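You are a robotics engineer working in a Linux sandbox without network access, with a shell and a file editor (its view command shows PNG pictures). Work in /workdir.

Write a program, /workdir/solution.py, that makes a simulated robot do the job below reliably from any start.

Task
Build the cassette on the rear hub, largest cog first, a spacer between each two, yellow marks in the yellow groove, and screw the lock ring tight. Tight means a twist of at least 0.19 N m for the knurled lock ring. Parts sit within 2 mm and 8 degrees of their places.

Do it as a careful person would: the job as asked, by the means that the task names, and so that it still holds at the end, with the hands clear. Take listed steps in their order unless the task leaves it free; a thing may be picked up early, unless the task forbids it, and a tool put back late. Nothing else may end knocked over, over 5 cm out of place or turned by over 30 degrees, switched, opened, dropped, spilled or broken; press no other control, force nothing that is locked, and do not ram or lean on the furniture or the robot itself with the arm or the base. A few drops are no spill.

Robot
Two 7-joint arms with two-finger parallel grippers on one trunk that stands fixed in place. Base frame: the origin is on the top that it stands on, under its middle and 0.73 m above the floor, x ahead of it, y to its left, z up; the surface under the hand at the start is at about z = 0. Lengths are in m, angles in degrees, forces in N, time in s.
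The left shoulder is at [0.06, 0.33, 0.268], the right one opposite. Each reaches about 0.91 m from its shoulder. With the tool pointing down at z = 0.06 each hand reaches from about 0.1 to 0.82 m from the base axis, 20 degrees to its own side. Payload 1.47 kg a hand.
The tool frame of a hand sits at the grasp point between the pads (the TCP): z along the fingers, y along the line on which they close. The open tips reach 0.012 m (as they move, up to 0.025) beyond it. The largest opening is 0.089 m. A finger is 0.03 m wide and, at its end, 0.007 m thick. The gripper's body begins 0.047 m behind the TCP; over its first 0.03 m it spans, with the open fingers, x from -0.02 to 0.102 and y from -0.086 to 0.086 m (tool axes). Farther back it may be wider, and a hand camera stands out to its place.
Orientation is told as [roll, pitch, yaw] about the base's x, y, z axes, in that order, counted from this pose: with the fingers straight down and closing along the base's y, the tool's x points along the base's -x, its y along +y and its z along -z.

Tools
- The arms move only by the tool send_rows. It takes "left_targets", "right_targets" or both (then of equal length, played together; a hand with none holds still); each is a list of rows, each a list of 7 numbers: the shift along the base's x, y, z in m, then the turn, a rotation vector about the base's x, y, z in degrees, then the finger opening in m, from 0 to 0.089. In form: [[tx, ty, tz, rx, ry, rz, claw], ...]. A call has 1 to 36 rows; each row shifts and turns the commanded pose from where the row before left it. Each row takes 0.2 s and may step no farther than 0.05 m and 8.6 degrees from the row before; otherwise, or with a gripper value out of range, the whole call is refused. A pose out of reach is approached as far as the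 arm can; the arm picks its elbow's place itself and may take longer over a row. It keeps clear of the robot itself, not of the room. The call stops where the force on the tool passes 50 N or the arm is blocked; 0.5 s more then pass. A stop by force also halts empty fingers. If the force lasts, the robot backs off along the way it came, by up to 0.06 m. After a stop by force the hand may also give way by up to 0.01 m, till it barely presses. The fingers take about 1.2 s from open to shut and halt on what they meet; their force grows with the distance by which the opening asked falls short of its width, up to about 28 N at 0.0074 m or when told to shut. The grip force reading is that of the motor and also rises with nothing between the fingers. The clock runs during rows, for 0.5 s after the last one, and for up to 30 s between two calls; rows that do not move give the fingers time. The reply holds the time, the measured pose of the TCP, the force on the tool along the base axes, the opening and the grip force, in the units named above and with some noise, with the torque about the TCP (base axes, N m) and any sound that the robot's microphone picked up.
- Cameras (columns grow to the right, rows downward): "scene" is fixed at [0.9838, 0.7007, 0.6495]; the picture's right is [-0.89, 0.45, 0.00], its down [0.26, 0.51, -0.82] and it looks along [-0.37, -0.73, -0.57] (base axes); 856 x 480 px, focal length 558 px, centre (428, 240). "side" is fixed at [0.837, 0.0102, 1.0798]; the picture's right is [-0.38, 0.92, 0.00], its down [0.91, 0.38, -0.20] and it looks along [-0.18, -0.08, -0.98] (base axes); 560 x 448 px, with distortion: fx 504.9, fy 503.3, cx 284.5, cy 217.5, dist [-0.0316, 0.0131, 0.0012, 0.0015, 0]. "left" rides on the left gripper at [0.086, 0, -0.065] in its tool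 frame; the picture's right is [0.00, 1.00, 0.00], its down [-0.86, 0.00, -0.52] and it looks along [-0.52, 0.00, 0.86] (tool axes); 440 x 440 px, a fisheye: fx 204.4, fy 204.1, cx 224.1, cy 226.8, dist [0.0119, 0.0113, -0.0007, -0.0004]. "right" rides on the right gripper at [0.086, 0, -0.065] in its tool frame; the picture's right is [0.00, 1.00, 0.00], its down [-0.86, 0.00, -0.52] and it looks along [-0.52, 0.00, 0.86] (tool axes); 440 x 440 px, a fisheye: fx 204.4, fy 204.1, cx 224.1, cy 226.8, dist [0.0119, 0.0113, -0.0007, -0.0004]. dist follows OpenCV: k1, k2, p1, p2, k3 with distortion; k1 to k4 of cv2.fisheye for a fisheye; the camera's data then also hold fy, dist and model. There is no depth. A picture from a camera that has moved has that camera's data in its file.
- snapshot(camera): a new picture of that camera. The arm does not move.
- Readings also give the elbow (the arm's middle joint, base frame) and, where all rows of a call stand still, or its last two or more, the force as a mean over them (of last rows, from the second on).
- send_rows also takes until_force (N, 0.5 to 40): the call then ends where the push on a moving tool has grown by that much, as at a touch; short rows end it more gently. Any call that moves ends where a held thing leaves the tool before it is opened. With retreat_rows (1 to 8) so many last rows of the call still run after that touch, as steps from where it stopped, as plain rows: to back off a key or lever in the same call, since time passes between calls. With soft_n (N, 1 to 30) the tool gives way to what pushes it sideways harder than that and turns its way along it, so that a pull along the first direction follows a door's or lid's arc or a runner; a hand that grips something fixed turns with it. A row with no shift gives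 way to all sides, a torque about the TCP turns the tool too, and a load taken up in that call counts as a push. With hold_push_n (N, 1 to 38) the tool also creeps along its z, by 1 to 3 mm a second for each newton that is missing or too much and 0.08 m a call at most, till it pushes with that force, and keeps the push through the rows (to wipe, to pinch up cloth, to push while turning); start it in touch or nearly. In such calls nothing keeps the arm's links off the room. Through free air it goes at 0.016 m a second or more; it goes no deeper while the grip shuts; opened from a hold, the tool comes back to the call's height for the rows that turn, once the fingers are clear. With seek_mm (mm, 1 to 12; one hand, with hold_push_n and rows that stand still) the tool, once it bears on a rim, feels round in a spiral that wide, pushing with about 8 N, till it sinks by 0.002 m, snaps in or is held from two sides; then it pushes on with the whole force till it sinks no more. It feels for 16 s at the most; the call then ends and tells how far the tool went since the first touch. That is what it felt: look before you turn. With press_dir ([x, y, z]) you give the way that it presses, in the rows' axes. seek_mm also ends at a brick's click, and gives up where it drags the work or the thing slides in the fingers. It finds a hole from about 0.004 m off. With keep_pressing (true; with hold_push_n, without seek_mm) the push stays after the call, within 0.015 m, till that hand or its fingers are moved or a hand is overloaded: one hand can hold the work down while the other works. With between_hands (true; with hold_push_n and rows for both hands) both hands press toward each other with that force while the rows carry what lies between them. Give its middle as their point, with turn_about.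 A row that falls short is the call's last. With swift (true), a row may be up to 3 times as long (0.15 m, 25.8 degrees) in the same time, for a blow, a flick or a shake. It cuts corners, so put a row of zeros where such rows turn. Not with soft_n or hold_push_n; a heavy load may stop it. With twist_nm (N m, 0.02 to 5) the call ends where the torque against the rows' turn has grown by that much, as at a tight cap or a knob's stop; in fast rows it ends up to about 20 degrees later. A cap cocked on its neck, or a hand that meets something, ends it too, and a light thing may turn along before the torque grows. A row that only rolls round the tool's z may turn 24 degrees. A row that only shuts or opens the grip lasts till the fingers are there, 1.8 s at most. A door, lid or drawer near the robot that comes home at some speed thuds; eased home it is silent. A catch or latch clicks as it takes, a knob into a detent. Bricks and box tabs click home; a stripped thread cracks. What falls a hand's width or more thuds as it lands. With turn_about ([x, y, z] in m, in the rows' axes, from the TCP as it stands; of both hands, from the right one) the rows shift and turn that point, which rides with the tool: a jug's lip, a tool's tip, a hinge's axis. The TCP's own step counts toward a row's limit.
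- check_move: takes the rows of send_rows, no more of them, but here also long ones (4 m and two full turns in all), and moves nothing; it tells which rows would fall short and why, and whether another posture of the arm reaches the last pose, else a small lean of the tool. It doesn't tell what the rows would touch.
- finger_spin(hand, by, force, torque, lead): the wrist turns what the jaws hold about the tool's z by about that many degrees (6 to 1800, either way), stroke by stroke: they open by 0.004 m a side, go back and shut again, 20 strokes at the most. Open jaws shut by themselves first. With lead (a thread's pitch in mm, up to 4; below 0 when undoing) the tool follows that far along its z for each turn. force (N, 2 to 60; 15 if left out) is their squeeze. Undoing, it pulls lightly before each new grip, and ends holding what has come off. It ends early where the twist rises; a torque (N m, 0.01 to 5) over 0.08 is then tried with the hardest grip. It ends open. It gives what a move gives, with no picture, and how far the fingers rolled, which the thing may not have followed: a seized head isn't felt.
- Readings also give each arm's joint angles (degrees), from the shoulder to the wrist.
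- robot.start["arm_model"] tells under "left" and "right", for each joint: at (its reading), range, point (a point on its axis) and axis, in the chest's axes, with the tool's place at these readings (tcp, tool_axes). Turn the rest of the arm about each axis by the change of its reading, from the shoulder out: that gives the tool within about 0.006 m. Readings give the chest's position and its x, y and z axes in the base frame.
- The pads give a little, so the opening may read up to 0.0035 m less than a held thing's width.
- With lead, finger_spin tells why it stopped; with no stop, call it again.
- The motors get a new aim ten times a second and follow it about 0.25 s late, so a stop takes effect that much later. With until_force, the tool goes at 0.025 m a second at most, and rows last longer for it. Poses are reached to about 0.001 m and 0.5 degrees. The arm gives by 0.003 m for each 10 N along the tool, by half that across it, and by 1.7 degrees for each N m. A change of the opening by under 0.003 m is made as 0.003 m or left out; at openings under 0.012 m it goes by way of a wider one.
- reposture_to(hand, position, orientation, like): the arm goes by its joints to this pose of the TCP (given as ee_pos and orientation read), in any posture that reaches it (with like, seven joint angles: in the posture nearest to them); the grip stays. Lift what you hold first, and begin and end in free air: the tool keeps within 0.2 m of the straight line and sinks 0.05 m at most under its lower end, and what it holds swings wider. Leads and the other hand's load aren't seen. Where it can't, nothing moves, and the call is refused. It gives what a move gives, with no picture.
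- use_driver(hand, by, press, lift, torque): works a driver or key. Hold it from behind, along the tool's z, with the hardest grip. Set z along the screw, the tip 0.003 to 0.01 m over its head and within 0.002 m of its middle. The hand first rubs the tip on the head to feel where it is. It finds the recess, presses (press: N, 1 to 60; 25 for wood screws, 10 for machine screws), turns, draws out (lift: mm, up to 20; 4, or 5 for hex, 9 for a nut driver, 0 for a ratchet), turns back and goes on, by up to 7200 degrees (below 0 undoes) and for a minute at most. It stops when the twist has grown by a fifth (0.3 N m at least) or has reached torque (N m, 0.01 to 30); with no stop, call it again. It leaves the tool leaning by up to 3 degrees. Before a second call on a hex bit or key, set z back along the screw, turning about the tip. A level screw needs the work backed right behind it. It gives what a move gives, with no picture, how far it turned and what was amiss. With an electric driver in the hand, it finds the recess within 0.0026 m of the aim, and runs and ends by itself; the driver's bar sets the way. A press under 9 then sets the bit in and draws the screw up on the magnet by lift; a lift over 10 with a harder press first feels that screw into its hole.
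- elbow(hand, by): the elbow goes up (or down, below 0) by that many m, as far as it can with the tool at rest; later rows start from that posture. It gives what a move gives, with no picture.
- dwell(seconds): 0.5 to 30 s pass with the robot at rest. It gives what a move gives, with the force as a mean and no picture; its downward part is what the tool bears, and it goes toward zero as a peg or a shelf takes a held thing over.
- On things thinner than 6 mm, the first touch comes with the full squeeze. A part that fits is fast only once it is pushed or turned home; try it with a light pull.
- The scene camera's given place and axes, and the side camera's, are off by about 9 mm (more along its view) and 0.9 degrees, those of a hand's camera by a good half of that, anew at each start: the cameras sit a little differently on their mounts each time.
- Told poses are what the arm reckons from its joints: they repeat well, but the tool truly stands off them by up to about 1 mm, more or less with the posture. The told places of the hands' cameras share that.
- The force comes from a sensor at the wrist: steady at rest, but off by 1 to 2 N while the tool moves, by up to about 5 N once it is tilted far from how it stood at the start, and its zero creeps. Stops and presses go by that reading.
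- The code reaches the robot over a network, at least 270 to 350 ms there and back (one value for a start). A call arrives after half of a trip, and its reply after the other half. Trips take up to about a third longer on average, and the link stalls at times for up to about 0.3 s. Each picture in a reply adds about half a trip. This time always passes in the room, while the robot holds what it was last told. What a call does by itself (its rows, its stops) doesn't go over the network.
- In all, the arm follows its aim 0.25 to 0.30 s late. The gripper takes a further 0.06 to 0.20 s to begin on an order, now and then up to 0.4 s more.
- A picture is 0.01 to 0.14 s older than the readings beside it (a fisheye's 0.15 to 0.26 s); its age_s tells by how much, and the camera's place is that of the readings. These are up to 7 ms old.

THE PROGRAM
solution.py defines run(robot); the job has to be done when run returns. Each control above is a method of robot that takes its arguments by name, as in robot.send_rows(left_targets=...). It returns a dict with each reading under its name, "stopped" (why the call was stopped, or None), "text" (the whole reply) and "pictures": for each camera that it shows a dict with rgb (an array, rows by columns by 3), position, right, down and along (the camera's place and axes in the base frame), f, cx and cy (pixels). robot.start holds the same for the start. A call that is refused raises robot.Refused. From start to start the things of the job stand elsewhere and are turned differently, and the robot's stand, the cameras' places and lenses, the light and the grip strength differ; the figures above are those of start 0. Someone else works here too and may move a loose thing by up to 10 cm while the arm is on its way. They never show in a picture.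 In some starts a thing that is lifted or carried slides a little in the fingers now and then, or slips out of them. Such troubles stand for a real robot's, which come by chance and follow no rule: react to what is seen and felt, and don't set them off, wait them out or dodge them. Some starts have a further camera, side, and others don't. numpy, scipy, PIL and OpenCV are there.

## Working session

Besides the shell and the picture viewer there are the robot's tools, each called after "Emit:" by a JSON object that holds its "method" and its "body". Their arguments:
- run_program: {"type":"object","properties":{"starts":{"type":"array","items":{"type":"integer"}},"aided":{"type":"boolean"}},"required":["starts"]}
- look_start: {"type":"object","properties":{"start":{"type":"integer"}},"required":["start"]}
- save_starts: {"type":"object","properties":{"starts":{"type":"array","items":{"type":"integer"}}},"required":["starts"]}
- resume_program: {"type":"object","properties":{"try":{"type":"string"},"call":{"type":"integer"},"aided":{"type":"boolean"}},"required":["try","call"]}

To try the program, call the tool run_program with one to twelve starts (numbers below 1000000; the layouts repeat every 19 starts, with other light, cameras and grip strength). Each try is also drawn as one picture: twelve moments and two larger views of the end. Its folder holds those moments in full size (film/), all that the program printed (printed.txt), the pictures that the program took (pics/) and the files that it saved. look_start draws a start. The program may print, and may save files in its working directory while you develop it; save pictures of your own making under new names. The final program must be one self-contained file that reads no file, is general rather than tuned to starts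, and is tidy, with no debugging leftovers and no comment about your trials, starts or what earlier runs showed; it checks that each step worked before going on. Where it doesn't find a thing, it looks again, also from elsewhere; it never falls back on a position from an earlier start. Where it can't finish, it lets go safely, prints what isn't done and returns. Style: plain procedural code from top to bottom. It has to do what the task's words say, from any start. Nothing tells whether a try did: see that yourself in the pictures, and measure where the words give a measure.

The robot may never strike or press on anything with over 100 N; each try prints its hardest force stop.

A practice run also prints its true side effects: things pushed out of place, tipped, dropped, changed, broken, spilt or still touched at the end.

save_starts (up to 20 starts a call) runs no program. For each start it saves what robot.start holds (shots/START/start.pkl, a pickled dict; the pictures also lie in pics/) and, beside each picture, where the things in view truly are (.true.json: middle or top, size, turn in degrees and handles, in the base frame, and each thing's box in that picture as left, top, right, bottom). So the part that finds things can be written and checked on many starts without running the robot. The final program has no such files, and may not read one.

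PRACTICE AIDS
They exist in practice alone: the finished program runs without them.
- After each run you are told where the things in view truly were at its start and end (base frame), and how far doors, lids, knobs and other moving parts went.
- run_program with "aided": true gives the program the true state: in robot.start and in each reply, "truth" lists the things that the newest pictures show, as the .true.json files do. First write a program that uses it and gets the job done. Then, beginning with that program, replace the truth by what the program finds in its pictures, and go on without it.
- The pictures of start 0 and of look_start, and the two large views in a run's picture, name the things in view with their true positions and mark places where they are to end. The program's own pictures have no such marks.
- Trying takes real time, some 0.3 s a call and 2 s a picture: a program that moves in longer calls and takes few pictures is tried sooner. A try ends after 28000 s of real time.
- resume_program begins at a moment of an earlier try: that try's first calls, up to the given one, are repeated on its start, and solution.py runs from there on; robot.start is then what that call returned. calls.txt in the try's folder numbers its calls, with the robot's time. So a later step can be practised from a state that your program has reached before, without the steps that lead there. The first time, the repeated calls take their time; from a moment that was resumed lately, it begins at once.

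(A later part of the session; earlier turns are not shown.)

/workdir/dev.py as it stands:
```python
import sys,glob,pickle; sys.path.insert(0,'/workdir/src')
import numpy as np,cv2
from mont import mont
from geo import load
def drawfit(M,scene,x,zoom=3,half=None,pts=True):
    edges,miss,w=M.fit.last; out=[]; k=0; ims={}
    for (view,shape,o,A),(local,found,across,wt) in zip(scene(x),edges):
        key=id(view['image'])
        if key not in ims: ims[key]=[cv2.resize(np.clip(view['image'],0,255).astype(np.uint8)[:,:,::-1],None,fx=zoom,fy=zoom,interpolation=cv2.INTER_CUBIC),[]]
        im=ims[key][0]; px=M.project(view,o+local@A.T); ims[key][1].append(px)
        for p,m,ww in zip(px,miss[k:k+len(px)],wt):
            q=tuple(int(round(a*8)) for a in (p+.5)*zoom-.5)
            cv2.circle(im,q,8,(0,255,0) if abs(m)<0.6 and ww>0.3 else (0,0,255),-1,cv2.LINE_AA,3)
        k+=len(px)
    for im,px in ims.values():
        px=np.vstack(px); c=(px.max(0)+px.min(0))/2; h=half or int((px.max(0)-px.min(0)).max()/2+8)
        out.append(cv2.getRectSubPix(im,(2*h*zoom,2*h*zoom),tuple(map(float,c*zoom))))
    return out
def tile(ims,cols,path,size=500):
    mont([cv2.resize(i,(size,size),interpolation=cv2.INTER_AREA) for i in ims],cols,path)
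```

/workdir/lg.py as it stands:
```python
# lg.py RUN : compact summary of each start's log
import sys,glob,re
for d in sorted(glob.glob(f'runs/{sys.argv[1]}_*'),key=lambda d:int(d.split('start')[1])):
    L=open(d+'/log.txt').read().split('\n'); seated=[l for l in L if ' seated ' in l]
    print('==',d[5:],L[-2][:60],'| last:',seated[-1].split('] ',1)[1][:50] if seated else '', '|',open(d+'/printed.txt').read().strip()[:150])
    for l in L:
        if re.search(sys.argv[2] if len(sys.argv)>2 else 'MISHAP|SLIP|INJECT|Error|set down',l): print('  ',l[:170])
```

```bash
cd /workdir && python3 lg.py 023 | cut -c1-150 | awk '{ if ($0 ~ /^==/) n=0; n++; if (n<=12) print }'
```

```text
== 023_start20 [1209s c526 p104] real 2016.04 | last: seated 12 0.764 [-0.07 -0.22  0.51] 0.325 -0.38 | 
   [610s c279 p54] INJECT left 1 10
   [613s c280 p54] SLIP? None 0.0 22.3 [0.58 0.22 0.18]
   [614s c281 p54] MISHAP spacer 4 the part slipped out of the left hand
   [780s c355 p68] MISHAP spacer 5 the part is no longer there
== 023_start30 [1852s c704 p159] real 2334.54 | last: seated 18 0.255 [-0.19  0.34 -2.54] 0.264 -0.076 | Stopped at 18: it would not go into its place
   [256s c123 p33] INJECT right 1 7
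   [259s c124 p33] SLIP? None 0.0 22.9 [ 0.53 -0.29  0.28]
   [261s c125 p33] MISHAP 24 the part slipped out of the right hand
   [483s c218 p49] MISHAP 21 the cog is not seen in the right hand
   [492s c220 p49] set down right [ 0.6  -0.46  0.  ]
   [798s c311 p67] MISHAP 18 the fingers met something beside the part
   [840s c330 p71] MISHAP 18 the fingers did not get the part
   [885s c344 p75] MISHAP 18 the fingers met something beside the part
   [930s c358 p79] MISHAP 18 the fingers met something beside the part
   [979s c377 p83] MISHAP 18 the fingers did not get the part
   [1024s c393 p87] MISHAP 18 the fingers met something beside the part
== 023_start36 [1244s c543 p103] real 2113.97 | last: seated 12 0.955 [ 0.15 -0.26 -0.02] 0.601 0.154 | 
   [374s c174 p38] INJECT right 3 9
   [376s c175 p38] SLIP? None 0.0 22.7 [ 0.68 -0.23  0.13]
   [378s c176 p38] MISHAP 21 the part slipped out of the right hand
== 023_start45 [1642s c747 p147] real 2913.14 | last: seated 12 0.884 [ 0.32 -0.15 -0.  ] 0.49 -0.206 | Stopped at lock ring: it would not go into its
ee_hands
    set_down(hand, part)
    ~~~~~~~~^^^^^^^^^^^^
  File "sol
   [788s c372 p72] MISHAP spacer 5 the left arm was stopped (stopped in row 4 (left hand): the force on the tool passed its limit at 56 N (the reading
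   [788s c372 p72] set down left [0.48 0.21 0.02]
   [1036s c482 p96] INJECT left 6 12
   [1040s c483 p96] SLIP? None 0.0 21.6 [0.41 0.28 0.06]
   [1042s c484 p96] MISHAP spacer 7 the part slipped out of the left hand
   [1272s c559 p111] MISHAP lock ring not in place
   [1304s c573 p114] MISHAP lock ring the part is stuck
== 023_start46 [1459s c620 p126] real 2314.05 | last: seated 12 0.841 [-0.27 -0.09  0.98] 0.44 -0.849 | 
   [194s c92 p24] INJECT left 2 22
   [199s c93 p24] SLIP? None 0.0 22.7 [0.59 0.15 0.18]
   [200s c94 p24] MISHAP spacer 1 the part slipped out of the left hand
   [264s c122 p30] MISHAP spacer 1 the part does not sit straight in the fingers
   [264s c122 p30] set down right [ 0.6 -0.4  0. ]
   [597s c274 p55] INJECT left 1 14
   [601s c277 p55] SLIP? stopped in row 1 (left hand): the held thing left the tool; the commanded pose is now the measured one 0.0 23.0 [0.6  0.07 0.
   [603s c278 p55] MISHAP spacer 3 the part slipped out of the left hand
   [672s c313 p65] INJECT right 1 14
   [676s c314 p65] SLIP? None 0.0 22.7 [0.58 0.06 0.27]
   [677s c315 p65] MISHAP 18 the part slipped out of the right hand
== 023_start47 [1327s c558 p118] real 2184.95 | last: seated 12 0.844 [-0.11  0.12  1.12] 0.413 1.12 | 
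   [267s c127 p29] INJECT left 1 20
   [272s c128 p29] SLIP? None 0.002 2.5 [0.59 0.14 0.14]
   [273s c129 p29] MISHAP 24 the part slipped out of the left hand
   [376s c158 p36] MISHAP 24 not in place
   [498s c210 p48] INJECT right 1 11
   [502s c211 p48] SLIP? None 0.0 20.7 [0.58 0.07 0.27]
   [503s c212 p48] MISHAP 21 the part slipped out of the right hand
   [752s c321 p68] INJECT left 12 18
   [761s c324 p68] SLIP? stopped in row 6 (left hand): the held thing left the tool; the commanded pose is now the measured one 0.0 20.0 [0.6  0.08 0.
   [762s c325 p68] MISHAP spacer 4 the part slipped out of the left hand
   [1185s c531 p114] MISHAP lock ring the part is no longer there
== 023_start48 [1475s c312 p97] real 2585.97 | last: seated 21 0.154 [-0.61  0.21  2.85] 0.596 0.303 | Stopped at 21: it is nowhere to be seen. Not fi
   [396s c175 p38] INJECT right 0 6
   [398s c176 p38] SLIP? None 0.0 23.0 [ 0.71 -0.22  0.28]
   [400s c177 p38] MISHAP 21 the part slipped out of the right hand
== 023_start49 [1947s c746 p150] real 2302.50 | last: seated 18 0.264 [-0.13  0.33 -3.04] 0.041 0.36 | Stopped at 18: it would not go into its place. 
   [558s c255 p50] INJECT left 2 11
   [560s c256 p50] SLIP? None 0.0 22.6 [0.56 0.03 0.22]
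   [562s c257 p50] MISHAP 18 the part slipped out of the left hand
   [766s c294 p62] MISHAP 18 the fingers did not get the part
   [816s c311 p66] MISHAP 18 the fingers met something beside the part
   [872s c333 p70] MISHAP 18 the fingers did not get the part
   [918s c353 p74] MISHAP 18 the fingers did not get the part
   [971s c373 p78] MISHAP 18 the fingers did not get the part
   [1030s c393 p82] MISHAP 18 the fingers did not get the part
   [1086s c413 p86] MISHAP 18 the fingers did not get the part
   [1146s c434 p90] MISHAP 18 the fingers did not get the part
== 023_start50 [1954s c548 p129] real 2955.78 | last: seated 14 0.464 [0.03 0.05 6.82] 0.0899 0.247 | Stopped at 14: it is nowhere to be seen. Not fit
   [768s c368 p70] INJECT right 0 6
   [772s c369 p70] SLIP? None 0.0 23.0 [ 0.45 -0.03  0.16]
   [774s c370 p70] MISHAP 14 the part slipped out of the right hand
== 023_start51 [1245s c529 p103] real 2037.75 | last: seated 12 0.847 [-0.06 -0.24  0.55] 0.303 0.093 | 
   [242s c112 p28] INJECT right 3 9
   [245s c113 p28] SLIP? None 0.0 20.1 [ 0.53 -0.28  0.14]
   [247s c114 p28] MISHAP 24 the part slipped out of the right hand
   [997s c454 p88] INJECT left 0 6
   [1000s c455 p88] SLIP? None 0.0 20.6 [0.67 0.36 0.19]
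   [1002s c456 p88] MISHAP spacer 7 the part slipped out of the left hand
== 023_start52 [1116s c401 p114] real 1622.92 | last: seated spacer 3 0.279 | Stopped at spacer 3: it is nowhere to be seen. Not fitted: ['spacer 3', 
   [337s c158 p35] INJECT left 1 15
   [342s c161 p35] SLIP? stopped in row 1 (left hand): the held thing left the tool; the commanded pose is now the measured one 0.0 22.9 [0.59 0.09 0.
   [344s c162 p35] MISHAP spacer 2 the part slipped out of the left hand
   [510s c239 p52] INJECT left 2 8
   [517s c243 p52] SLIP? stopped in row 1 (left hand): the held thing left the tool; the commanded pose is now the measured one 0.0 16.6 [0.58 0.1  0.
   [519s c244 p52] MISHAP spacer 3 the part slipped out of the left hand
   [551s c259 p55] MISHAP spacer 3 not in place
== 023_start53 [1261s c539 p103] real 2077.78 | last: seated 12 0.701 [0.3  0.11 0.95] 0.265 -0.254 | 
   [292s c132 p30] INJECT left 0 15
   [665s c307 p59] INJECT right 1 7
   [668s c308 p59] SLIP? None 0.0 20.3 [ 0.63 -0.24  0.11]
   [669s c309 p59] MISHAP 16 the part slipped out of the right hand
   [1118s c512 p99] SLIP? stopped in row 5 (left hand): the held thing left the tool; the commanded pose is now the measured one 0.0109 1.4 [0.53 0.29
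   [1119s c513 p99] MISHAP lock ring the part slipped out of the left hand
```

```bash
cd /workdir && grep -n "" runs/023_start45/log.txt | sed -n '/\[7[5-9][0-9]s/p;/\[8[0-4][0-9]s/p' | cut -c1-330; echo; grep -n "" runs/023_start45/log.txt | sed -n '/\[1[12][0-9][0-9]s/p;/\[13[0-3][0-9]s/p' | cut -c1-260 | tail -42
```

```text
131:[751s c352 p66] hub 0.0268 [0.78 1.82 0.  ]
132:[773s c364 p71] hub survey right 0.392 [ 0.  0. -0.  0.  0.  0.] [424.13 -16.26   0.  ] -7.62
133:[781s c368 p72] hub 0.0963 [3.19 0.62 0.  ]
134:[781s c368 p72] in hand 0.863 [-0.67 -0.42  0.29] [0.44 0.17 0.  ]
135:[781s c368 p72] release 5.07 117.87
136:[783s c369 p72] go miss left [ 3.72 -0.72  8.73] 0.774 [ 0.42 -0.02  0.17] 0.451
137:[784s c370 p72] go miss left [ 2.72 -3.22  6.33] 1.06 [ 0.42 -0.02  0.17] 0.451
138:[786s c371 p72] go miss left [ 1.02 -3.02 12.43] 0.48 [ 0.42 -0.02  0.16] 0.447
139:[788s c372 p72] MISHAP spacer 5 the left arm was stopped (stopped in row 4 (left hand): the force on the tool passed its limit at 56 N (the readings are from after the stop); the commanded pose is now the measured one)
140:[788s c372 p72] set down left [0.48 0.21 0.02]
141:[804s c381 p73] seated spacer 5 0.135
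142:[811s c385 p75] find spacer 5 0.599 [ 5.99 -2.82  1.93] 1.36
143:[811s c385 p75]   seed spacer 5 [484.  204.1  22. ] 0.984 [482.62 204.48  18.76] 24.88
144:[811s c385 p75] grip left -4.84 -10.66 24.88
145:[818s c386 p75] elbow 0.519 [21.  22.5 -6.  92.3  2.3 90.1  3.6]
146:[825s c388 p76] before grip 0.938 [-0.49 -0.26  0.31] 
147:[829s c389 p76] moved in 0.907 False
148:[831s c390 p76] closed left 0.0416 [-0.2  0.8  5.5]
149:[839s c394 p77] hub 1.00 [ 0.11  0.76 -0.  ]
150:[839s c394 p77] in hand 0.875 [-0.67 -1.55  0.05] [ 0.34 -1.17 -0.01]
151:[839s c394 p77] release 2.59 115.39
152:[847s c397 p77] lower 120.00 119.53 False [-0.1 -0.4 -1.5]
153:[848s c398 p77] lower 114.39 114.43 False [ 0.3 -0.4 -1.2]

217:[1117s c520 p104] elbow 0.56 [ 13.3   1.1   6.2 122.2  -0.4  56.8 -92.5]
218:[1124s c522 p105] before grip 0.646 [ 0.6   0.16 -0.03] 
219:[1128s c523 p105] moved in 0.827 False
220:[1130s c524 p105] closed right 0.0524 [ 0.6 -0.3 -1.1]
221:[1136s c528 p106] hub 1.00 [-0.19 -0.26 -0.  ]
222:[1136s c528 p106] in hand 0.795 [1.2  1.47 0.07] [0.15 0.33 0.59]
223:[1136s c528 p106] release 2.80 125.10
224:[1143s c531 p106] lower 124.10 125.23 False [ 0.9 -0.7  1. ]
225:[1149s c535 p107] hub 1.00 [-0.13 -0.2  -0.  ]
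226:[1149s c535 p107] seated 12 0.884 [ 0.32 -0.15 -0.  ] 0.49 -0.206
227:[1160s c541 p109] find lock ring 0 [ 5.   -4.29  0.  ] 0
228:[1160s c541 p109]   seed lock ring [347.2 210.7  18. ] 0.924 [346.21 210.61  15.76] 2.25
229:[1160s c541 p109] grip left 1.49 -9.99 2.25
230:[1167s c542 p109] elbow 0.553 [ 16.7 -27.    5.  148.6   3.2  60.3   9.5]
231:[1173s c544 p110] before grip 0.616 [ 0.01 -0.62 -0.01] 
232:[1177s c545 p110] moved in 0.71 False
233:[1179s c546 p110] closed left 0.0396 [-0.2 -0.6 -1.8]
234:[1186s c550 p111] hub 1.00 [-0.07  0.94 -0.  ]
235:[1186s c550 p111] in hand 0.614 [-0.77 -1.87  0.5 ] [0.75 2.94 0.01]
236:[1186s c550 p111] release -1.41 128.00
237:[1192s c553 p111] ring set 136.87 True [ 0.  -1.1 -1.3]
238:[1234s c554 p111] spin 600.00 [ -0.26  -0.98 158.  ] None
239:[1267s c556 p111] spin 790.00 [  0.14  -4.88 163.1 ] the grip shut on nothing
240:[1272s c559 p111] MISHAP lock ring not in place
241:[1287s c565 p113] find lock ring 0.768 [-0.28  0.53 -2.17] 1.59
242:[1287s c565 p113] grip right 1.16 49.99 1.59
243:[1296s c568 p113] elbow 0.557 [ 16.8   3.9  23.6 116.6   0.2  59.6  -9.8]
244:[1297s c570 p114] before grip 0.816 [ 0.25 -0.21  0.05] 
245:[1301s c571 p114] moved in -0.387 False
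246:[1303s c572 p114] closed right 0.0396 [-0.8  1.  -0.4]
247:[1304s c573 p114] MISHAP lock ring the part is stuck
248:[1304s c573 p114] set down right [0.4  0.25 0.01]
249:[1306s c574 p114] SLIP? stopped in row 2 (right hand): the held thing left the tool; the commanded pose is now the measured one 0.0 16.0 [ 0.42 -0.02  0.24]
250:[1308s c575 p114] MISHAP lock ring the part slipped out of the right hand
251:[1319s c581 p116] find lock ring 0.776 [-1.1  -2.57 -0.09] 2.37
252:[1319s c581 p116] grip right 1.15 20.01 2.37
253:[1328s c584 p116] elbow 0.558 [ 16.9   3.2  22.7 117.4   1.1  59.3  19.1]
254:[1329s c586 p117] before grip 0.792 [ 0.36 -1.19 -0.01] 
255:[1334s c587 p117] moved in 1.32 False
256:[1337s c589 p117] closed right 0.04 [ 1.4 -1.1 -0.4]
257:[1339s c590 p117] MISHAP lock ring the part is stuck
258:[1339s c590 p117] set down right [0.4  0.25 0.01]
```

```bash
cd /workdir && cat tr.py; python3 tr.py runs/023_start45 364 375 | cut -c1-420
```

```text
import sys,re
for l in open(sys.argv[1]+'/trace.txt'):
    c=int(l.split()[0][1:])
    if len(sys.argv)>2 and not int(sys.argv[2])<=c<=int(sys.argv[3]): continue
    l=l.replace('send_rows ','').replace(', ',',')
    l=re.sub(r' tor=\[[^\]]*\]','',l) if len(sys.argv)<5 else l
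    l=re.sub(r'joi=\[([^\]]*)\]',lambda m:'J '+' '.join(str(round(float(a))) for a in m.group(1).split(',')),l)
    l=re.sub(r'elb=\[([^\]]*)\]',lambda m:'E '+' '.join('%.2f'%float(a) for a in m.group(1).split(',')),l)
    l=re.sub(r'ori=\[([^\]]*)\]',lambda m:'o '+' '.join('%.0f'%float(a) for a in m.group(1).split(',')),l)
    print(l.strip()[:260 if len(sys.argv)<5 else 900])
c365 right n=1 t=774.9 ee_=[0.4294,-0.018,0.2206] o 0 -0 90 for=[0.7,-0.7,-0.6] gri=0.03 fin=0.0 J 22 3 19 114 -1 62 131 E 0.11 -0.29 0.56
c366 right n=11 t=778.0 ee_=[0.5608,-0.3995,0.279] o -0 0 180 for=[0.4,-0.2,-0.4] gri=0.03 fin=0.1 J -2 5 -7 102 1 73 -8 E 0.14 -0.34 0.55
c367 left n=11 t=781.0 ee_=[0.4244,0.0697,0.1798] o -0 -0 90 for=[-0.1,-0.8,-5.7] gri=0.0416 fin=27.6 J 19 -1 16 126 0 55 -55 E 0.10 0.30 0.56
c369 left n=2 t=782.8 ee_=[0.4274,-0.0183,0.1758] o -1 -0 90 for=[2.5,1.0,5.9] gri=0.0413 fin=27.3 J 24 10 20 114 -5 56 -43 E 0.14 0.27 0.55
c370 left n=1 t=783.9 ee_=[0.4264,-0.0208,0.1734] o -1 1 90 for=[5.4,-1.6,12.8] gri=0.0413 fin=27.3 J 24 10 20 115 -4 55 -43 E 0.14 0.27 0.55
c371 left n=5 t=785.8 ee_=[0.4247,-0.0206,0.1685] o -0 0 90 for=[-0.8,1.5,34.4] gri=0.0413 fin=27.4 J 24 11 20 115 -4 54 -43 E 0.15 0.27 0.55
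c372 left n=4 t=787.5 ee_=[0.4246,-0.0214,0.1687] o -0 0 90 for=[-0.4,-1.2,-3.2] gri=0.0413 fin=27.4 J 24 11 20 115 -4 55 -43 E 0.15 0.27 0.55 stops so far: 1,the hardest at 56 N | stopped in row 4 (left hand): the force on the tool passed its limit at 56 N (t
c373 left n=2 t=788.9 ee_=[0.4246,-0.0202,0.2391] o -0 0 90 for=[0.1,-1.0,-5.2] gri=0.0413 fin=27.4 J 24 6 21 108 -2 66 -44 E 0.13 0.28 0.55 stops so far: 1,the hardest at 56 N
c374 left n=9 t=791.5 ee_=[0.4799,0.2054,0.2395] o -0 0 163 for=[0.1,-0.7,-5.5] gri=0.0413 fin=26.9 J 9 -6 7 122 1 64 -1 E 0.08 0.32 0.57 stops so far: 1,the hardest at 56 N
c375 left n=4 t=793.4 ee_=[0.4788,0.2059,0.0802] o -0 0 164 for=[0.0,-0.7,-5.6] gri=0.0413 fin=27.4 J 9 8 7 135 -2 37 2 E 0.15 0.31 0.55 stops so far: 1,the hardest at 56 N
```

```bash
cd /workdir && sed -n 112,131p runs/023_start45/log.txt | cut -c1-200; cat pv.py; ls runs/023_start45 | sed -n '60,80p' | tr '\n' ' '; python3 pv.py 3 440 023_start45/s062 023_start45/s065 023_start45/s066 023_start45/s069 023_start45/s072 023_start45/s073
```

```text
[641s c304 p59] grip right 2.00 86.94 0.026
[644s c305 p59] elbow 0.556 [-11.3   4.5  14.2 118.2  -1.1  57.5 -83.8]
[651s c307 p59] moved in -0.628 False
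[652s c308 p59] closed right 0.0016 [-0.2 -0.1 -0.5]
[665s c313 p60] shown 0.769 [ 0.02 -1.42 -0.  ] 0.006
[673s c316 p60] moved in -0.649 False
[675s c317 p60] closed left 0.0016 [ 2.3 -1.8 -1.4]
[695s c325 p61] hub 0.897 [ 0.13 -0.01 -0.  ]
[695s c325 p61] over 0.668 [0.47 2.16 0.16] [-0.01  0.05  0.26]
[702s c328 p61] lower 120.00 120.97 False [ 0.9 -1.6  0.5]
[703s c329 p61] lower 119.00 120.69 False [-0.1 -0.3  4.9]
[719s c337 p62] hub 1.00 [-0.29 -0.22 -0.  ]
[719s c337 p62] seated 16 0.64 [ 0.   -0.13  0.7 ] 0.28 -0.146
[730s c343 p64] find spacer 5 0.96 [-1.83 -0.61  0.69] 0.66
[730s c343 p64] grip left -0.0208 -50.00 0.66
[733s c344 p64] elbow 0.564 [  9.7  -4.2   6.3 128.2   1.4  56.1 -34.9]
[739s c346 p65] before grip 0.882 [ 0.08  0.03 -0.08] 
[743s c347 p65] moved in -0.0484 False
[745s c348 p65] closed left 0.0416 [ 0.1 -0.8 -1.2]
[751s c352 p66] hub 0.0268 [0.78 1.82 0.  ]
# usage: pv.py cols size spec...   spec = run_start/sNNN[:cx,cy,half]
import sys,glob,pickle,cv2,numpy as np
from dev import tile
cols,size=int(sys.argv[1]),int(sys.argv[2]); ims=[]
for spec in sys.argv[3:]:
    name,*c=spec.split(':')
    for f in sorted(glob.glob(f'runs/{name}_*.pkl')):
        im=list(pickle.load(open(f,'rb'))['pictures'].values())[0]['rgb'][:,:,::-1].copy()
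        if c: x,y,h=map(int,c[0].split(',')); im=cv2.getRectSubPix(im,(2*h,2*h),(x,y))
        im=cv2.resize(im,(size,size),interpolation=cv2.INTER_CUBIC); cv2.putText(im,f[5:-4],(3,14),0,0.45,(0,0,255),1,cv2.LINE_AA); ims.append(im)
tile(ims,cols,'v/a.png',size)
s052_left.pkl s053_left.pkl s054_left.pkl s055_left.pkl s056_left.pkl s057_left.pkl s058_right.pkl s059_right.pkl s060_left.pkl s061_right.pkl s062_right.pkl s063_left.pkl s064_left.pkl s065_left.pkl s066_left.pkl s067_right.pkl s068_right.pkl s069_right.pkl s070_right.pkl s071_right.pkl s072_left.pkl 
```

View /workdir/v/a.png

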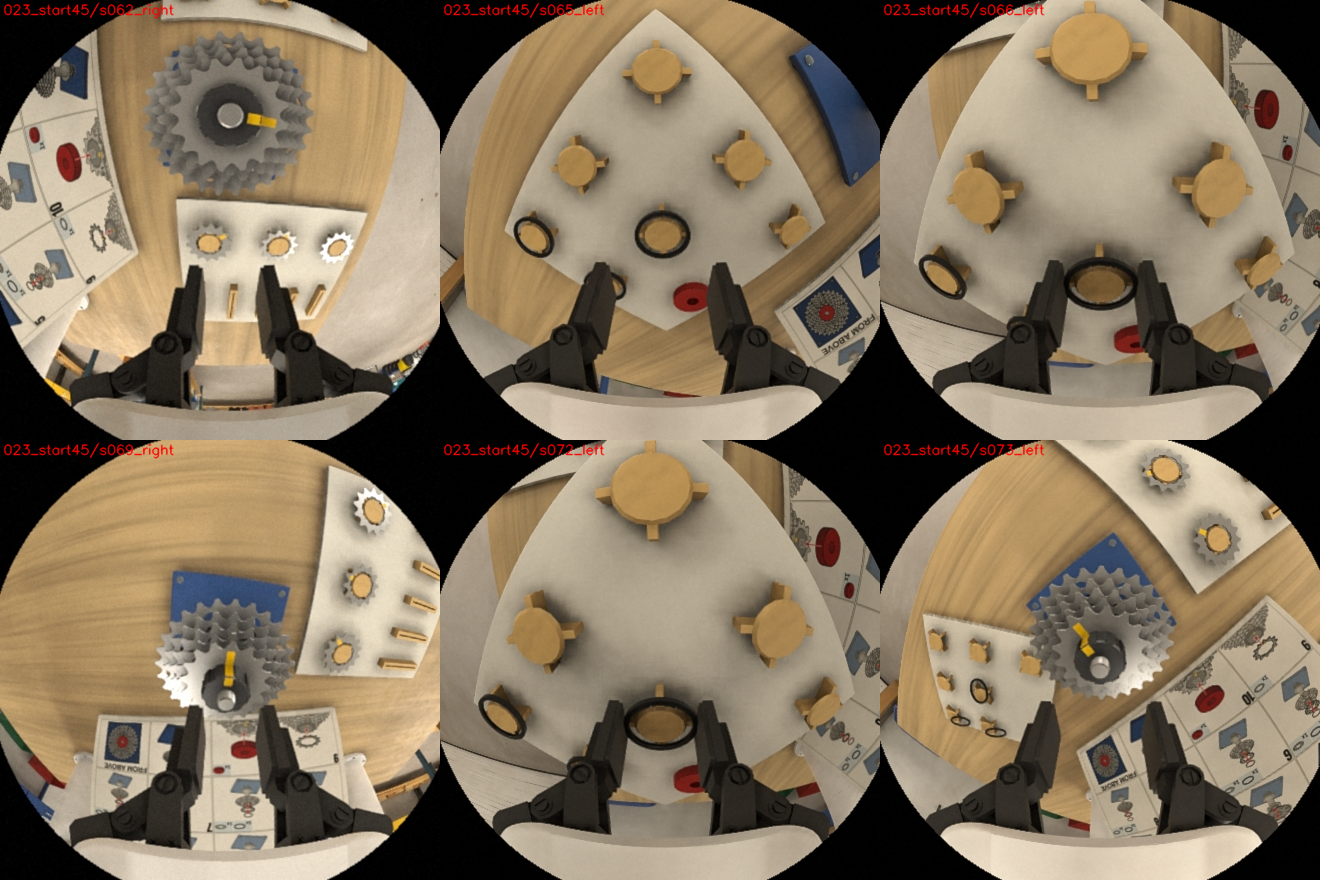

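```bash
cd /workdir && python3 tr.py runs/023_start45 551 559 x | cut -c1-520; grep -h -E "ring set|spin " runs/023_start{20,36,46,47,51,53}/log.txt | cut -c1-150
```

```text
c551 left n=2 t=1187.9 ee_=[0.423,-0.0171,0.1819] o 1 -3 90 for=[-0.2,-0.5,-2.2] tor=[0.09,-0.04,0.0] gri=0.0396 fin=27.5 J 34 11 10 111 -4 61 -44 E 0.14 0.26 0.55 stops so far: 1,the hardest at 56 N
c552 left n=4 t=1189.7 ee_=[0.4235,-0.0159,0.1685] o 0 -3 90 for=[0.2,-0.9,-2.3] tor=[0.15,0.02,0.01] gri=0.0396 fin=27.9 J 34 11 10 113 -4 58 -43 E 0.14 0.26 0.54 stops so far: 1,the hardest at 56 N
c553 left n=12 t=1192.5 ee_=[0.4237,-0.017,0.1593] o 1 -3 90 for=[0.0,-1.1,-1.3] tor=[0.05,-0.06,-0.01] gri=0.0396 fin=27.9 J 34 12 10 113 -4 57 -43 E 0.15 0.26 0.54 stops so far: 1,the hardest at 56 N | stopped in row 10 (left hand): the force on the tool changed by as much as was asked; the commanded pose now lies on the row's line,as far along as the tool got
c554 finger_spin left n=0 t=1234.1 ee_=[0.4238,-0.0163,0.158] o 4 -1 30 for=[-0.6,-0.6,-2.2] tor=[0.11,-0.09,0.0] gri=0.0584 fin=0.1 J 21 14 25 112 -9 59 -100 E 0.16 0.27 0.54 stops so far: 1,the hardest at 56 N | fingers rolled: 600.0 | strokes: 5
c555 left n=1 t=1235.7 ee_=[0.424,-0.015,0.158] o 4 -1 30 for=[-0.1,-0.5,-1.8] tor=[0.1,-0.01,0.0] gri=0.0504 fin=0.1 J 21 14 25 112 -9 59 -100 E 0.16 0.27 0.54 stops so far: 1,the hardest at 56 N
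c556 finger_spin left n=0 t=1266.6 ee_=[0.4242,-0.0202,0.1631] o 2 -3 73 for=[-0.5,-0.2,-1.7] tor=[0.08,-0.04,0.0] gri=0.0 fin=22.1 J 24 14 23 111 -8 60 -57 E 0.16 0.26 0.54 stops so far: 1,the hardest at 56 N | fingers rolled: 190.0 | strokes: 2 | stopped: the grip shut on nothing
c557 finger_spin left n=0 t=1269.1 ee_=[0.4243,-0.0203,0.1631] o 2 -3 73 for=[-0.4,-0.3,-1.8] tor=[0.09,-0.03,-0.01] gri=0.0 fin=21.2 J 24 14 23 111 -8 60 -57 E 0.16 0.26 0.54 stops so far: 1,the hardest at 56 N | fingers rolled: 0.0 | strokes: 0 | stopped: the jaws are shut,and hold nothing
c558 left n=1 t=1271.0 ee_=[0.4239,-0.0204,0.1628] o 2 -3 73 for=[-0.3,-0.4,-2.1] tor=[0.08,-0.05,0.0] gri=0.0552 fin=0.1 J 24 14 23 111 -8 59 -57 E 0.16 0.26 0.54 stops so far: 1,the hardest at 56 N
c559 left n=1 t=1272.0 ee_=[0.4244,-0.0196,0.1795] o 2 -3 73 for=[-0.1,-0.6,-2.4] tor=[0.11,-0.02,0.0] gri=0.0552 fin=0.2 J 23 13 23 110 -8 62 -57 E 0.15 0.27 0.54 stops so far: 1,the hardest at 56 N
[1109s c519 p104] ring set 135.42 True [1.  0.1 0.7]
[1151s c520 p104] spin 600.00 [  0.45  -1.07 155.5 ] None
[1200s c522 p104] spin 1073.00 [  0.45  -1.17 154.4 ] the twist at the wrist rose to the torque asked for
[1143s c536 p103] ring set 135.16 True [0.6 0.2 0. ]
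[1185s c537 p103] spin 600.00 [ -0.24  -1.89 155.5 ] None
[1236s c539 p103] spin 1072.00 [ -0.74  -1.29 155.1 ] the twist at the wrist rose to the torque asked for
[1361s c613 p126] ring set 135.52 True [ 0.1  0.5 -0.3]
[1403s c614 p126] spin 600.00 [  0.67  -1.48 156.4 ] None
[1453s c616 p126] spin 1072.00 [  1.37  -1.68 155.8 ] the twist at the wrist rose to the torque asked for
[1230s c551 p118] ring set 136.28 True [-0.7 -0.8  0.7]
[1271s c552 p118] spin 600.00 [ -0.31   0.56 156.4 ] None
[1320s c554 p118] spin 1048.00 [  0.29   1.56 154.5 ] the twist at the wrist rose to the torque asked for
[1145s c522 p103] ring set 135.80 True [ 0.6 -1.7 -1. ]
[1187s c523 p103] spin 600.00 [ -0.55  -0.88 156.  ] None
[1238s c525 p103] spin 1078.00 [ -0.25  -0.58 154.9 ] the twist at the wrist rose to the torque asked for
[1162s c532 p103] ring set 135.56 True [0.  0.1 0.2]
[1204s c533 p103] spin 600.00 [  0.64  -0.4  154.4 ] None
[1253s c535 p103] spin 1072.00 [  0.44  -0.4  153.5 ] the twist at the wrist rose to the torque asked for
```

```bash
cd /workdir && grep -h -E "ring set|spin " runs/022_*/log.txt runs/020_*/log.txt runs/019_*/log.txt runs/018_*/log.txt 2>/dev/null | cut -d']' -f2- | cut -c1-100 | paste - - - | head -50; python3 pv.py 3 440 023_start45/s110:220,260,90 023_start45/s111:220,260,90 023_start45/s114:220,260,90
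```

```text
 ring set 135.29 True [ 0.2 -0.2  0.1]	 spin 600.00 [ -0.89  -0.26 156.2 ] None	 spin 1079.00 [ -0.59  -0.46 154.5 ] the twist at the wrist rose to the torque asked for
 ring set 135.60 True [ 0.2 -0.3  1.2]	 spin 600.00 [ -1.04  -0.84 155.4 ] None	 spin 1064.00 [ -0.44  -0.64 154.6 ] the twist at the wrist rose to the torque asked for
 ring set 134.66 True [-0.3 -0.3  0.2]	 spin 600.00 [ -0.09  -1.42 153.8 ] None	 spin 1079.00 [ -0.39  -2.42 154.  ] the twist at the wrist rose to the torque asked for
 ring set 135.32 True [-0.4 -0.6 -0.1]	 spin 600.00 [ -0.08  -0.72 155.8 ] None	 spin 1072.00 [  0.32  -0.52 154.8 ] the twist at the wrist rose to the torque asked for
 ring set 138.48 True [0.  0.5 0. ]	 ring set 135.26 True [ 0.1  0.1 -0.3]	 spin 600.00 [ -0.98  -0.59 156.6 ] None
 spin 1071.00 [ -0.58  -0.79 156.2 ] the twist at the wrist rose to the torque asked for	 ring set 136.03 True [ 0.  -0.6  0.5]	 spin 600.00 [  1.07  -1.   155.3 ] None
 spin 1072.00 [  0.47  -1.5  154.5 ] the twist at the wrist rose to the torque asked for	 ring set 136.23 True [ 1.2 -0.6  0.6]	 spin 600.00 [ -0.05   0.07 156.8 ] None
 spin 1055.00 [ -0.65  -0.23 156.5 ] the twist at the wrist rose to the torque asked for	 ring set 135.58 True [ 0.2 -0.1  0.2]	 spin 600.00 [  0.12  -1.4  155.7 ] None
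 spin 1062.00 [ -0.28  -1.5  155.2 ] the twist at the wrist rose to the torque asked for	 ring set 136.06 True [-2.6  0.5 -0.9]	 spin 600.00 [  0.38  -0.5  156.6 ] None
 spin 1092.00 [  0.88   0.   156.1 ] the twist at the wrist rose to the torque asked for	 ring set 134.60 True [0.6 0.4 0.3]	 spin 600.00 [ -0.42  -1.31 154.3 ] None
 spin 1073.00 [ -0.12  -1.01 152.  ] the twist at the wrist rose to the torque asked for	 ring set 136.72 True [ 0.  -0.2  0.7]	 spin 600.00 [  0.49   0.11 156.4 ] None
 spin 1074.00 [  0.59   0.51 154.6 ] the twist at the wrist rose to the torque asked for		
```

View /workdir/v/a.png

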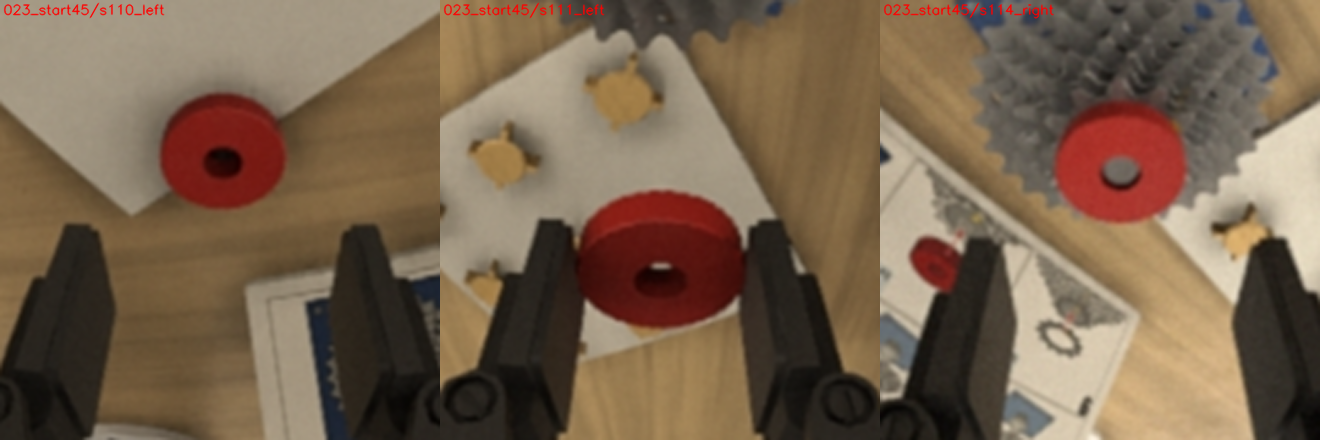

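```bash
cd /workdir && awk '/MISHAP 18 the part slipped/{f=1} f' runs/023_start49/log.txt | grep -v -E "hub |seated|elbow" | cut -d']' -f2- | cut -c1-90 | head -50 | paste - - ; awk '/set down right/{f=1} f' runs/023_start30/log.txt | grep -v -E "hub |seated|elbow" | cut -d']' -f2- | cut -c1-90 | head -60 | paste - -
```

```text
 MISHAP 18 the part slipped out of the left hand	 find 18 0.202 [-0.29 -2.32 -4.33] 88.74
   seed 18 [ 552.16 -204.72  102.  ] 0.214 [ 546.44 -190.34   91.02] 39.71	   seed 18 [ 611.16 -204.72  102.  ] 0.212 [ 611.53 -191.85   85.08] 86.94
   seed 18 [ 593.16 -262.72  132.  ] 0.188 [ 590.39 -285.39  128.71] 9.31	   seed 18 [ 614.16 -262.72  111.  ] 0.201 [ 615.24 -272.69   92.79] 88.18
   seed 18 [581.45  -9.15 120.  ] 0.247 [557.12 -12.91 114.62] 11.50	   seed 18 [519.45 -15.15  18.  ] 0.218 [509.55   0.08  11.46] 30.74
   seed 18 [617.45 -16.15  78.  ] 0.216 [594.53  -6.13  83.96] 9.95	   seed 18 [634.45   2.85  81.  ] 0.207 [613.68   8.48  88.49] 25.27
   seed 18 [590.  -7. 111.] 0.258 [570.1  -11.81 112.5 ] 13.93	   seed 18 [578.  -9. 126.] 0.267 [555.73 -11.65 117.99] 19.62
   seed 18 [631.  -8.  84.] 0.206 [617.8   0.6  69.3] 51.98	   seed 18 [629.   4.  63.] 0.239 [610.76   0.72  69.37] 24.55
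   seed 18 [554.  40.  90.] 0.232 [562.87  23.57  82.59] 30.12	   seed 18 [607.  53.  12.] 0.165 [589.86  44.51  25.42] 33.82
   seed 18 [567.  40.  90.] 0.23 [573.62  22.5   83.93] 25.12	   seed 18 [560.  69. 111.] 0.174 [547.82  57.93  99.88] 39.62
   seed 18 [707.   2.   0.] 0.831 [685.98  -4.43   0.55] 1.00	 grip left -4.06 -82.35 25.00
 before grip 0.702 [0.02 0.51 0.09] lying	 moved in -0.415 False
 touched [0.46 0.07 0.22]	 closed left 0 [ 0.7 -0.8  3.7]
 MISHAP 18 the fingers did not get the part	 find 18 0.132 [ 2.14  8.38 -1.35] 0.826
   seed 18 [725.98   5.57   0.  ] 0.681 [705.3   -0.48  -2.19] 1.41	 grip left -6.65 -63.00 25.00
 before grip 0.543 [-1.18  0.03  0.09] lying	 moved in 0.259 False
 touched [-0.45  0.96  2.86]	 MISHAP 18 the fingers met something beside the part
 find 18 0.887 [-0.88 -0.69  2.55] 0.321	 grip right -4.25 76.82 25.00
 before grip 0.657 [-0.56 -0.08  0.09] lying	 moved in -1.22 False
 touched [-0.12  0.89 -0.4 ]	 closed right 0 [-0.7  0.   4.7]
 MISHAP 18 the fingers did not get the part	 find 18 0.883 [-7.17  0.7   0.7 ] 0.809
 grip left -5.00 -61.70 25.00	 before grip 0.709 [-0.26  0.64  0.07] lying
 moved in -0.0402 False	 touched [ 0.03 -0.13 -0.37]
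 closed left 0 [0.3 0.  1.9]	 MISHAP 18 the fingers did not get the part
 find 18 0.125 [ 6.03  9.99 -0.3 ] 0.957	   seed 18 [735.26  15.53   6.  ] 0.911 [716.07   9.32   1.46] 0.793
 grip left -2.96 -1.81 25.00	 before grip 0.692 [-0.88 -0.06 -0.07] lying
 set down right [ 0.6  -0.46  0.  ]	 find 21 0.2 [10.14 -7.34  0.53] 2.13
   seed 21 [ 601.   -453.43   66.  ] 0.34 [ 599.46 -461.2    43.31] 89.96	   seed 21 [ 602.   -467.43   87.  ] 0.562 [ 602.87 -459.12   67.76] 89.98
 grip right 1.20 -97.16 40.00	 moved in 0.465 False
 closed right 0.0032 [-0.7  0.8  0.9]	 shown 0.456 [0.55 1.   0.  ] -0.125
 moved in 0.697 False	 closed left 0.0021 [-1.  -2.7 -1.1]
 over 0.708 [ 0.22 -1.05  2.61] [ 0.51 -0.32  0.94]	 lower 120.00 119.79 False [-1.1 -2.5 -1.6]
 lower 109.60 110.60 False [-1.4 -2.3 -0.3]	 find spacer 3 0.972 [-1.25 -0.75  0.49] 0.404
 grip left 1.17 -90.00 0.404	 before grip 0.881 [ 0.09 -0.04 -0.02] 
 moved in 0.605 False	 closed left 0.0416 [-0.7  0.6  0.2]
 in hand 0.745 [ 0.12 -0.5   0.18] [-0.17 -0.16 -0.  ]	 release 3.82 107.22
 lower 120.00 122.89 True [-1.2  0.6 -0.2]	 lower 106.22 106.49 False [-1.6  0.9  2. ]
 find 18 0.126 [ -0.28   4.45 -11.24] 88.43	   seed 18 [ 546.47 -311.6    24.  ] 0.334 [ 528.   -320.39   19.71] 12.05
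   seed 18 [ 577.47 -321.6     9.  ] 0.317 [ 569.52 -338.82    8.48] 4.99	   seed 18 [ 561.47 -307.6    57.  ] 0.236 [ 543.15 -312.04   55.62] 31.06
   seed 18 [ 599.47 -306.6    69.  ] 0.224 [ 593.88 -323.11   54.53] 40.86	   seed 18 [ 546.47 -311.6    24.  ] 0.346 [ 528.09 -321.48   19.  ] 12.33
   seed 18 [ 576.47 -320.6    12.  ] 0.297 [ 569.65 -338.53    8.9 ] 7.68	   seed 18 [ 561.47 -308.6    54.  ] 0.235 [ 554.83 -324.85   46.48] 21.08
   seed 18 [ 600.47 -307.6    66.  ] 0.266 [ 592.51 -321.85   53.54] 41.42	   seed 18 [ 546. -310.   24.] 0.332 [ 527.87 -321.39   19.14] 13.56
   seed 18 [ 640. -170.    9.] 0.849 [ 657.85 -150.27    2.19] 0.656	 grip right -26.51 -70.75 25.00
 before grip 0.687 [ 0.86  0.13 -0.17] lying	 moved in 0.454 False
 touched [0.42 0.22 7.34]	 MISHAP 18 the fingers met something beside the part
 find 18 0.729 [ 1.48 -0.18 -2.11] 0.773	 grip right -31.53 149.30 25.00
 before grip 0.664 [ 0.48 -0.19  0.16] lying	 moved in -0.835 False
 touched [-0.06  0.45  1.42]	 closed right 0 [ 0.7 -0.5  4.8]
 MISHAP 18 the fingers did not get the part	 find 18 0.175 [ 2.84 11.38 -1.84] 0.907
   seed 18 [ 654.33 -151.45    0.  ] 0.546 [ 668.56 -135.59   -0.12] 1.08	 grip right -33.36 -71.50 25.00
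 before grip 0.604 [-0.95  0.51  0.09] lying	 moved in 17.33 True
 MISHAP 18 the fingers met something beside the part	 find 18 0.672 [-0.36  0.42  0.54] 1.08
   seed 18 [ 653.56 -151.59    0.  ] 0.677 [ 668.21 -135.15    0.42] 0.869	 grip right -32.68 -71.33 25.00
 before grip 0.722 [-0.27  0.54  0.11] lying	 moved in 16.19 True
 MISHAP 18 the fingers met something beside the part	 find 18 0.647 [-0.2   0.17  0.78] 1.29
   seed 18 [ 654.21 -151.15    0.  ] 0.657 [ 668.02 -134.99    1.23] 1.39	 grip right -32.46 68.56 25.00
```

```bash
cd /workdir && cat old/e_pinch.py; grep -h -E "closed|touched|MISHAP|RESULT|pinch" runs/021_*/log.txt | cut -d']' -f2- | cut -c1-70 | head -60 | paste - - -
```

```text
def truth(word, near):
    t = min((t for t in rig["robot"].snapshot(camera="scene")["truth"] if word in t["name"]), key=lambda t: np.linalg.norm(np.array(t["centre"])[:2] - near[:2]))
    return np.array(t["centre"]), turn(t["yaw"] * UP), t.get("tilt")

def try_flat(hand, part, word, spot, pitch, phase, delta, wall=False):
    origin, axes, tl = truth(word, spot)
    rig["opening"][hand] = 0.07
    views = [look_from(hand, at_height(origin - 0.05 * heading(0), 0.12), 0)]
    origin, axes = best_of([search(views, SHAPES[part], at_height(origin, THICKNESS[part] / 2), LEVEL, 0.006, range(0, 360, 2) if part in COGS else (0,))[0]])[1:]
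    q, origin, axes = match(views, part, origin, axes, 0.004, 3, 0.0003, 0.1)
    width = RADIUS[part] - 0.017 if wall else 2 * RADIUS[part] - 0.0005
    angles = (np.arange(part) + phase) * 360 / part if part in COGS else range(0, 360, 10)
    angle = min(angles, key=lambda a: abs(wrap(azimuth(axes @ heading(a + 90)) - 0)))
    side = azimuth(axes @ heading(angle + 90))
    s, c = np.sin(np.radians(pitch)), np.cos(np.radians(pitch))
    tool = frame(heading(side) * c + UP * s, -UP * c + heading(side) * s)
    corner = origin + axes @ heading(angle) * (RADIUS[part] - width / 2)
    position = corner - finger_reach(width) * tool[:, 2] + (0.015 if pitch else 0) * tool[:, 0]
    opening = width + 0.006
    rig["opening"][hand] = opening
    go(hand, position + 0.08 * UP, tool); go(hand, position + 0.012 * UP, tool)
    feel(hand, position - 0.01 * UP, tool, 2, 0.0012)
    z0, f0, w0 = pose(hand)[0][2], read(hand, "force")[2], read(hand, "gripper_width")
    up = (finger_reach(width) - finger_reach(w0)) * c + delta
    send(hand, [np.r_[0, 0, up, 0, 0, 0], np.zeros(6)])
    z1 = pose(hand)[0][2]
    got = grip(hand, 0)
    z2, f2, ff = pose(hand)[0][2], read(hand, "force")[2], read(hand, "finger_force")
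    send(hand, [np.r_[0, 0, 0.005, 0, 0, 0]] * 4 + [np.r_[0, 0, 0.03, 0, 0, 0]] * 2)
    mid = read(hand, "gripper_width")
    if mid > 0.005:
        send(hand, [np.r_[0, 0, 0.04, 0, 0, 8]] * 3 + [np.r_[0.04, 0, 0, 0, 0, -8]] + [np.r_[-0.04, 0, 0, 0, 0, -8]] + [np.r_[0, 0, -0.04, 0, 0, -8]] + [np.r_[0, 0, -0.04, 0, 0, 0]] * 2)
    after = truth(word, spot)
    base = position[2] - THICKNESS[part] / 2
    note("TRY", part, pitch, phase, delta, "q", q, "| touch", (z0 - base + c * (finger_reach(width) - finger_reach(w0))) * 1e3, f0, "set", (z1 - base) * 1e3, "closed", (z2 - base) * 1e3, f2, got, ff, "| mid", mid, "after", read(hand, "gripper_width"), after[0][2] * 1e3, after[2], (after[0] - origin)[:2] * 1e3)
    if after[0][2] > 0.02:
        go(hand, at_height(position + spot - origin, position[2] + 0.02), tool)
        feel(hand, at_height(position + spot - origin, position[2] - 0.01), tool, 3, 0.002)
    grip(hand, min(width + 0.01, 0.089))
    rise(hand, 0.1)

def experiment(robot):
    rig.update(robot=robot, reading=robot.start, opening=dict.fromkeys(SIDE, 0.089), offset=dict.fromkeys(SIDE, np.zeros(3)),
               places={}, fixtures=[], fitted=[], tight=False)
    rig.update({"tried": [], "mishaps": 0, "lost near": None})
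    prepare()
    global overhang, can_fit
    overhang = lambda part: 0.005
    can_fit = lambda h, *a: h == "right"
    hand = "right"
    trials = [(p, ph, d) for d in (0, -0.001) for p in (10, 20, 30) for ph in (0.5, 0)]
    if robot.start["left_ee_pos"][0] * 1e4 % 2 < 5:
        origin, axes = find(28)
        hand, grasp = pick_by_faces(28, origin, axes)
        set_down(hand, 28)
        spot = rig["places"][28][0]
        note("28 lies", truth("twenty eight", spot), spot)
        for trial in trials:
            try:
                try_flat(hand, 28, "twenty eight", spot, *trial, wall=True)
            except RuntimeError as e:
                note("ERR", e); grip(hand, 0.06); rise(hand, TRAVEL)
        origin, axes = find(14)
        hand, grasp = pick_from_above(14, origin, axes)
        spot = spot + [0.02, -0.15, 0]
        go(hand, at_height(spot, 0.2), downward(0)); go(hand, at_height(spot, 0.05), downward(0))
        feel(hand, at_height(spot, 0.01), downward(0), 3, 0.002)
        grip(hand, 0.07); rise(hand, TRAVEL)
        for trial in trials:
            try:
                try_flat(hand, 14, "fourteen", spot, *trial)
            except RuntimeError as e:
                note("ERR", e); grip(hand, 0.07); rise(hand, TRAVEL)
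 closed right -0.593 False 0.0016 [-0.3 -0.2 -0.1]	 TRY 28 10 0.5 0 q 0.704 | touch -0.48 1.20 set -0.0771 closed 0.123 0	 TRY 28 10 0 0 q 0.771 | touch -0.503 0.1 set -1.10 closed 1.70 4.80 0
 TRY 28 20 0.5 0 q 0.757 | touch -0.328 0.6 set -0.898 closed 1.90 -0.	 TRY 28 20 0 0 q 0.75 | touch -0.646 0.1 set -1.22 closed 1.68 4.70 0 	 TRY 28 30 0.5 0 q 0.735 | touch -0.591 0.4 set -1.16 closed -0.264 -0
 TRY 28 30 0 0 q 0.76 | touch -0.459 0.5 set -1.06 closed -0.061 0.2 0	 TRY 28 10 0.5 -0.001 q 0.711 | touch -0.54 0.2 set -1.14 closed -0.43	 TRY 28 10 0 -0.001 q 0.774 | touch -0.378 1.10 set -1.03 closed -0.02
 TRY 28 20 0.5 -0.001 q 0.74 | touch -0.481 -0.4 set -1.13 closed -0.2	 TRY 28 20 0 -0.001 q 0.765 | touch -0.47 0.3 set -1.09 closed -0.592 	 TRY 28 30 0.5 -0.001 q 0.76 | touch -0.748 0 set -1.32 closed -0.421 
 TRY 28 30 0 -0.001 q 0.723 | touch -0.31 -0.5 set -0.783 closed 1.32 	 closed right -0.9 False 0.0601 [-0.4  0.2  0.2]	 TRY 14 10 0.5 0 q 0.0556 | touch -7.51 -0.2 set -7.83 closed -7.43 -0
 TRY 14 10 0 0 q 0.0565 | touch -6.77 0.1 set -7.03 closed -7.13 0 0 2	 TRY 14 20 0.5 0 q 0.0473 | touch -7.80 -0.3 set -8.00 closed -7.10 -0	 TRY 14 20 0 0 q 0.0512 | touch -8.54 -0.4 set -7.70 closed -7.80 -0.4
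 TRY 14 30 0.5 0 q 0.0459 | touch -7.30 -0.4 set -7.49 closed -7.59 -0	 TRY 14 30 0 0 q 0.049 | touch -8.90 -0.3 set -8.59 closed -8.89 -0.7 	 TRY 14 10 0.5 -0.001 q 0.0544 | touch -8.10 0 set -9.43 closed -8.83 
 TRY 14 10 0 -0.001 q 0.048 | touch -8.48 0 set -9.53 closed -9.63 0 0	 TRY 14 20 0.5 -0.001 q 0.0449 | touch -7.60 -0.1 set -8.89 closed -8.	 TRY 14 20 0 -0.001 q 0.0573 | touch -8.36 0 set -9.60 closed -9.50 -0
 TRY 14 30 0.5 -0.001 q 0.05 | touch -7.85 -0.6 set -8.99 closed -9.09	 TRY 14 30 0 -0.001 q 0.0502 | touch -9.06 -0.1 set -10.19 closed -10.	
```

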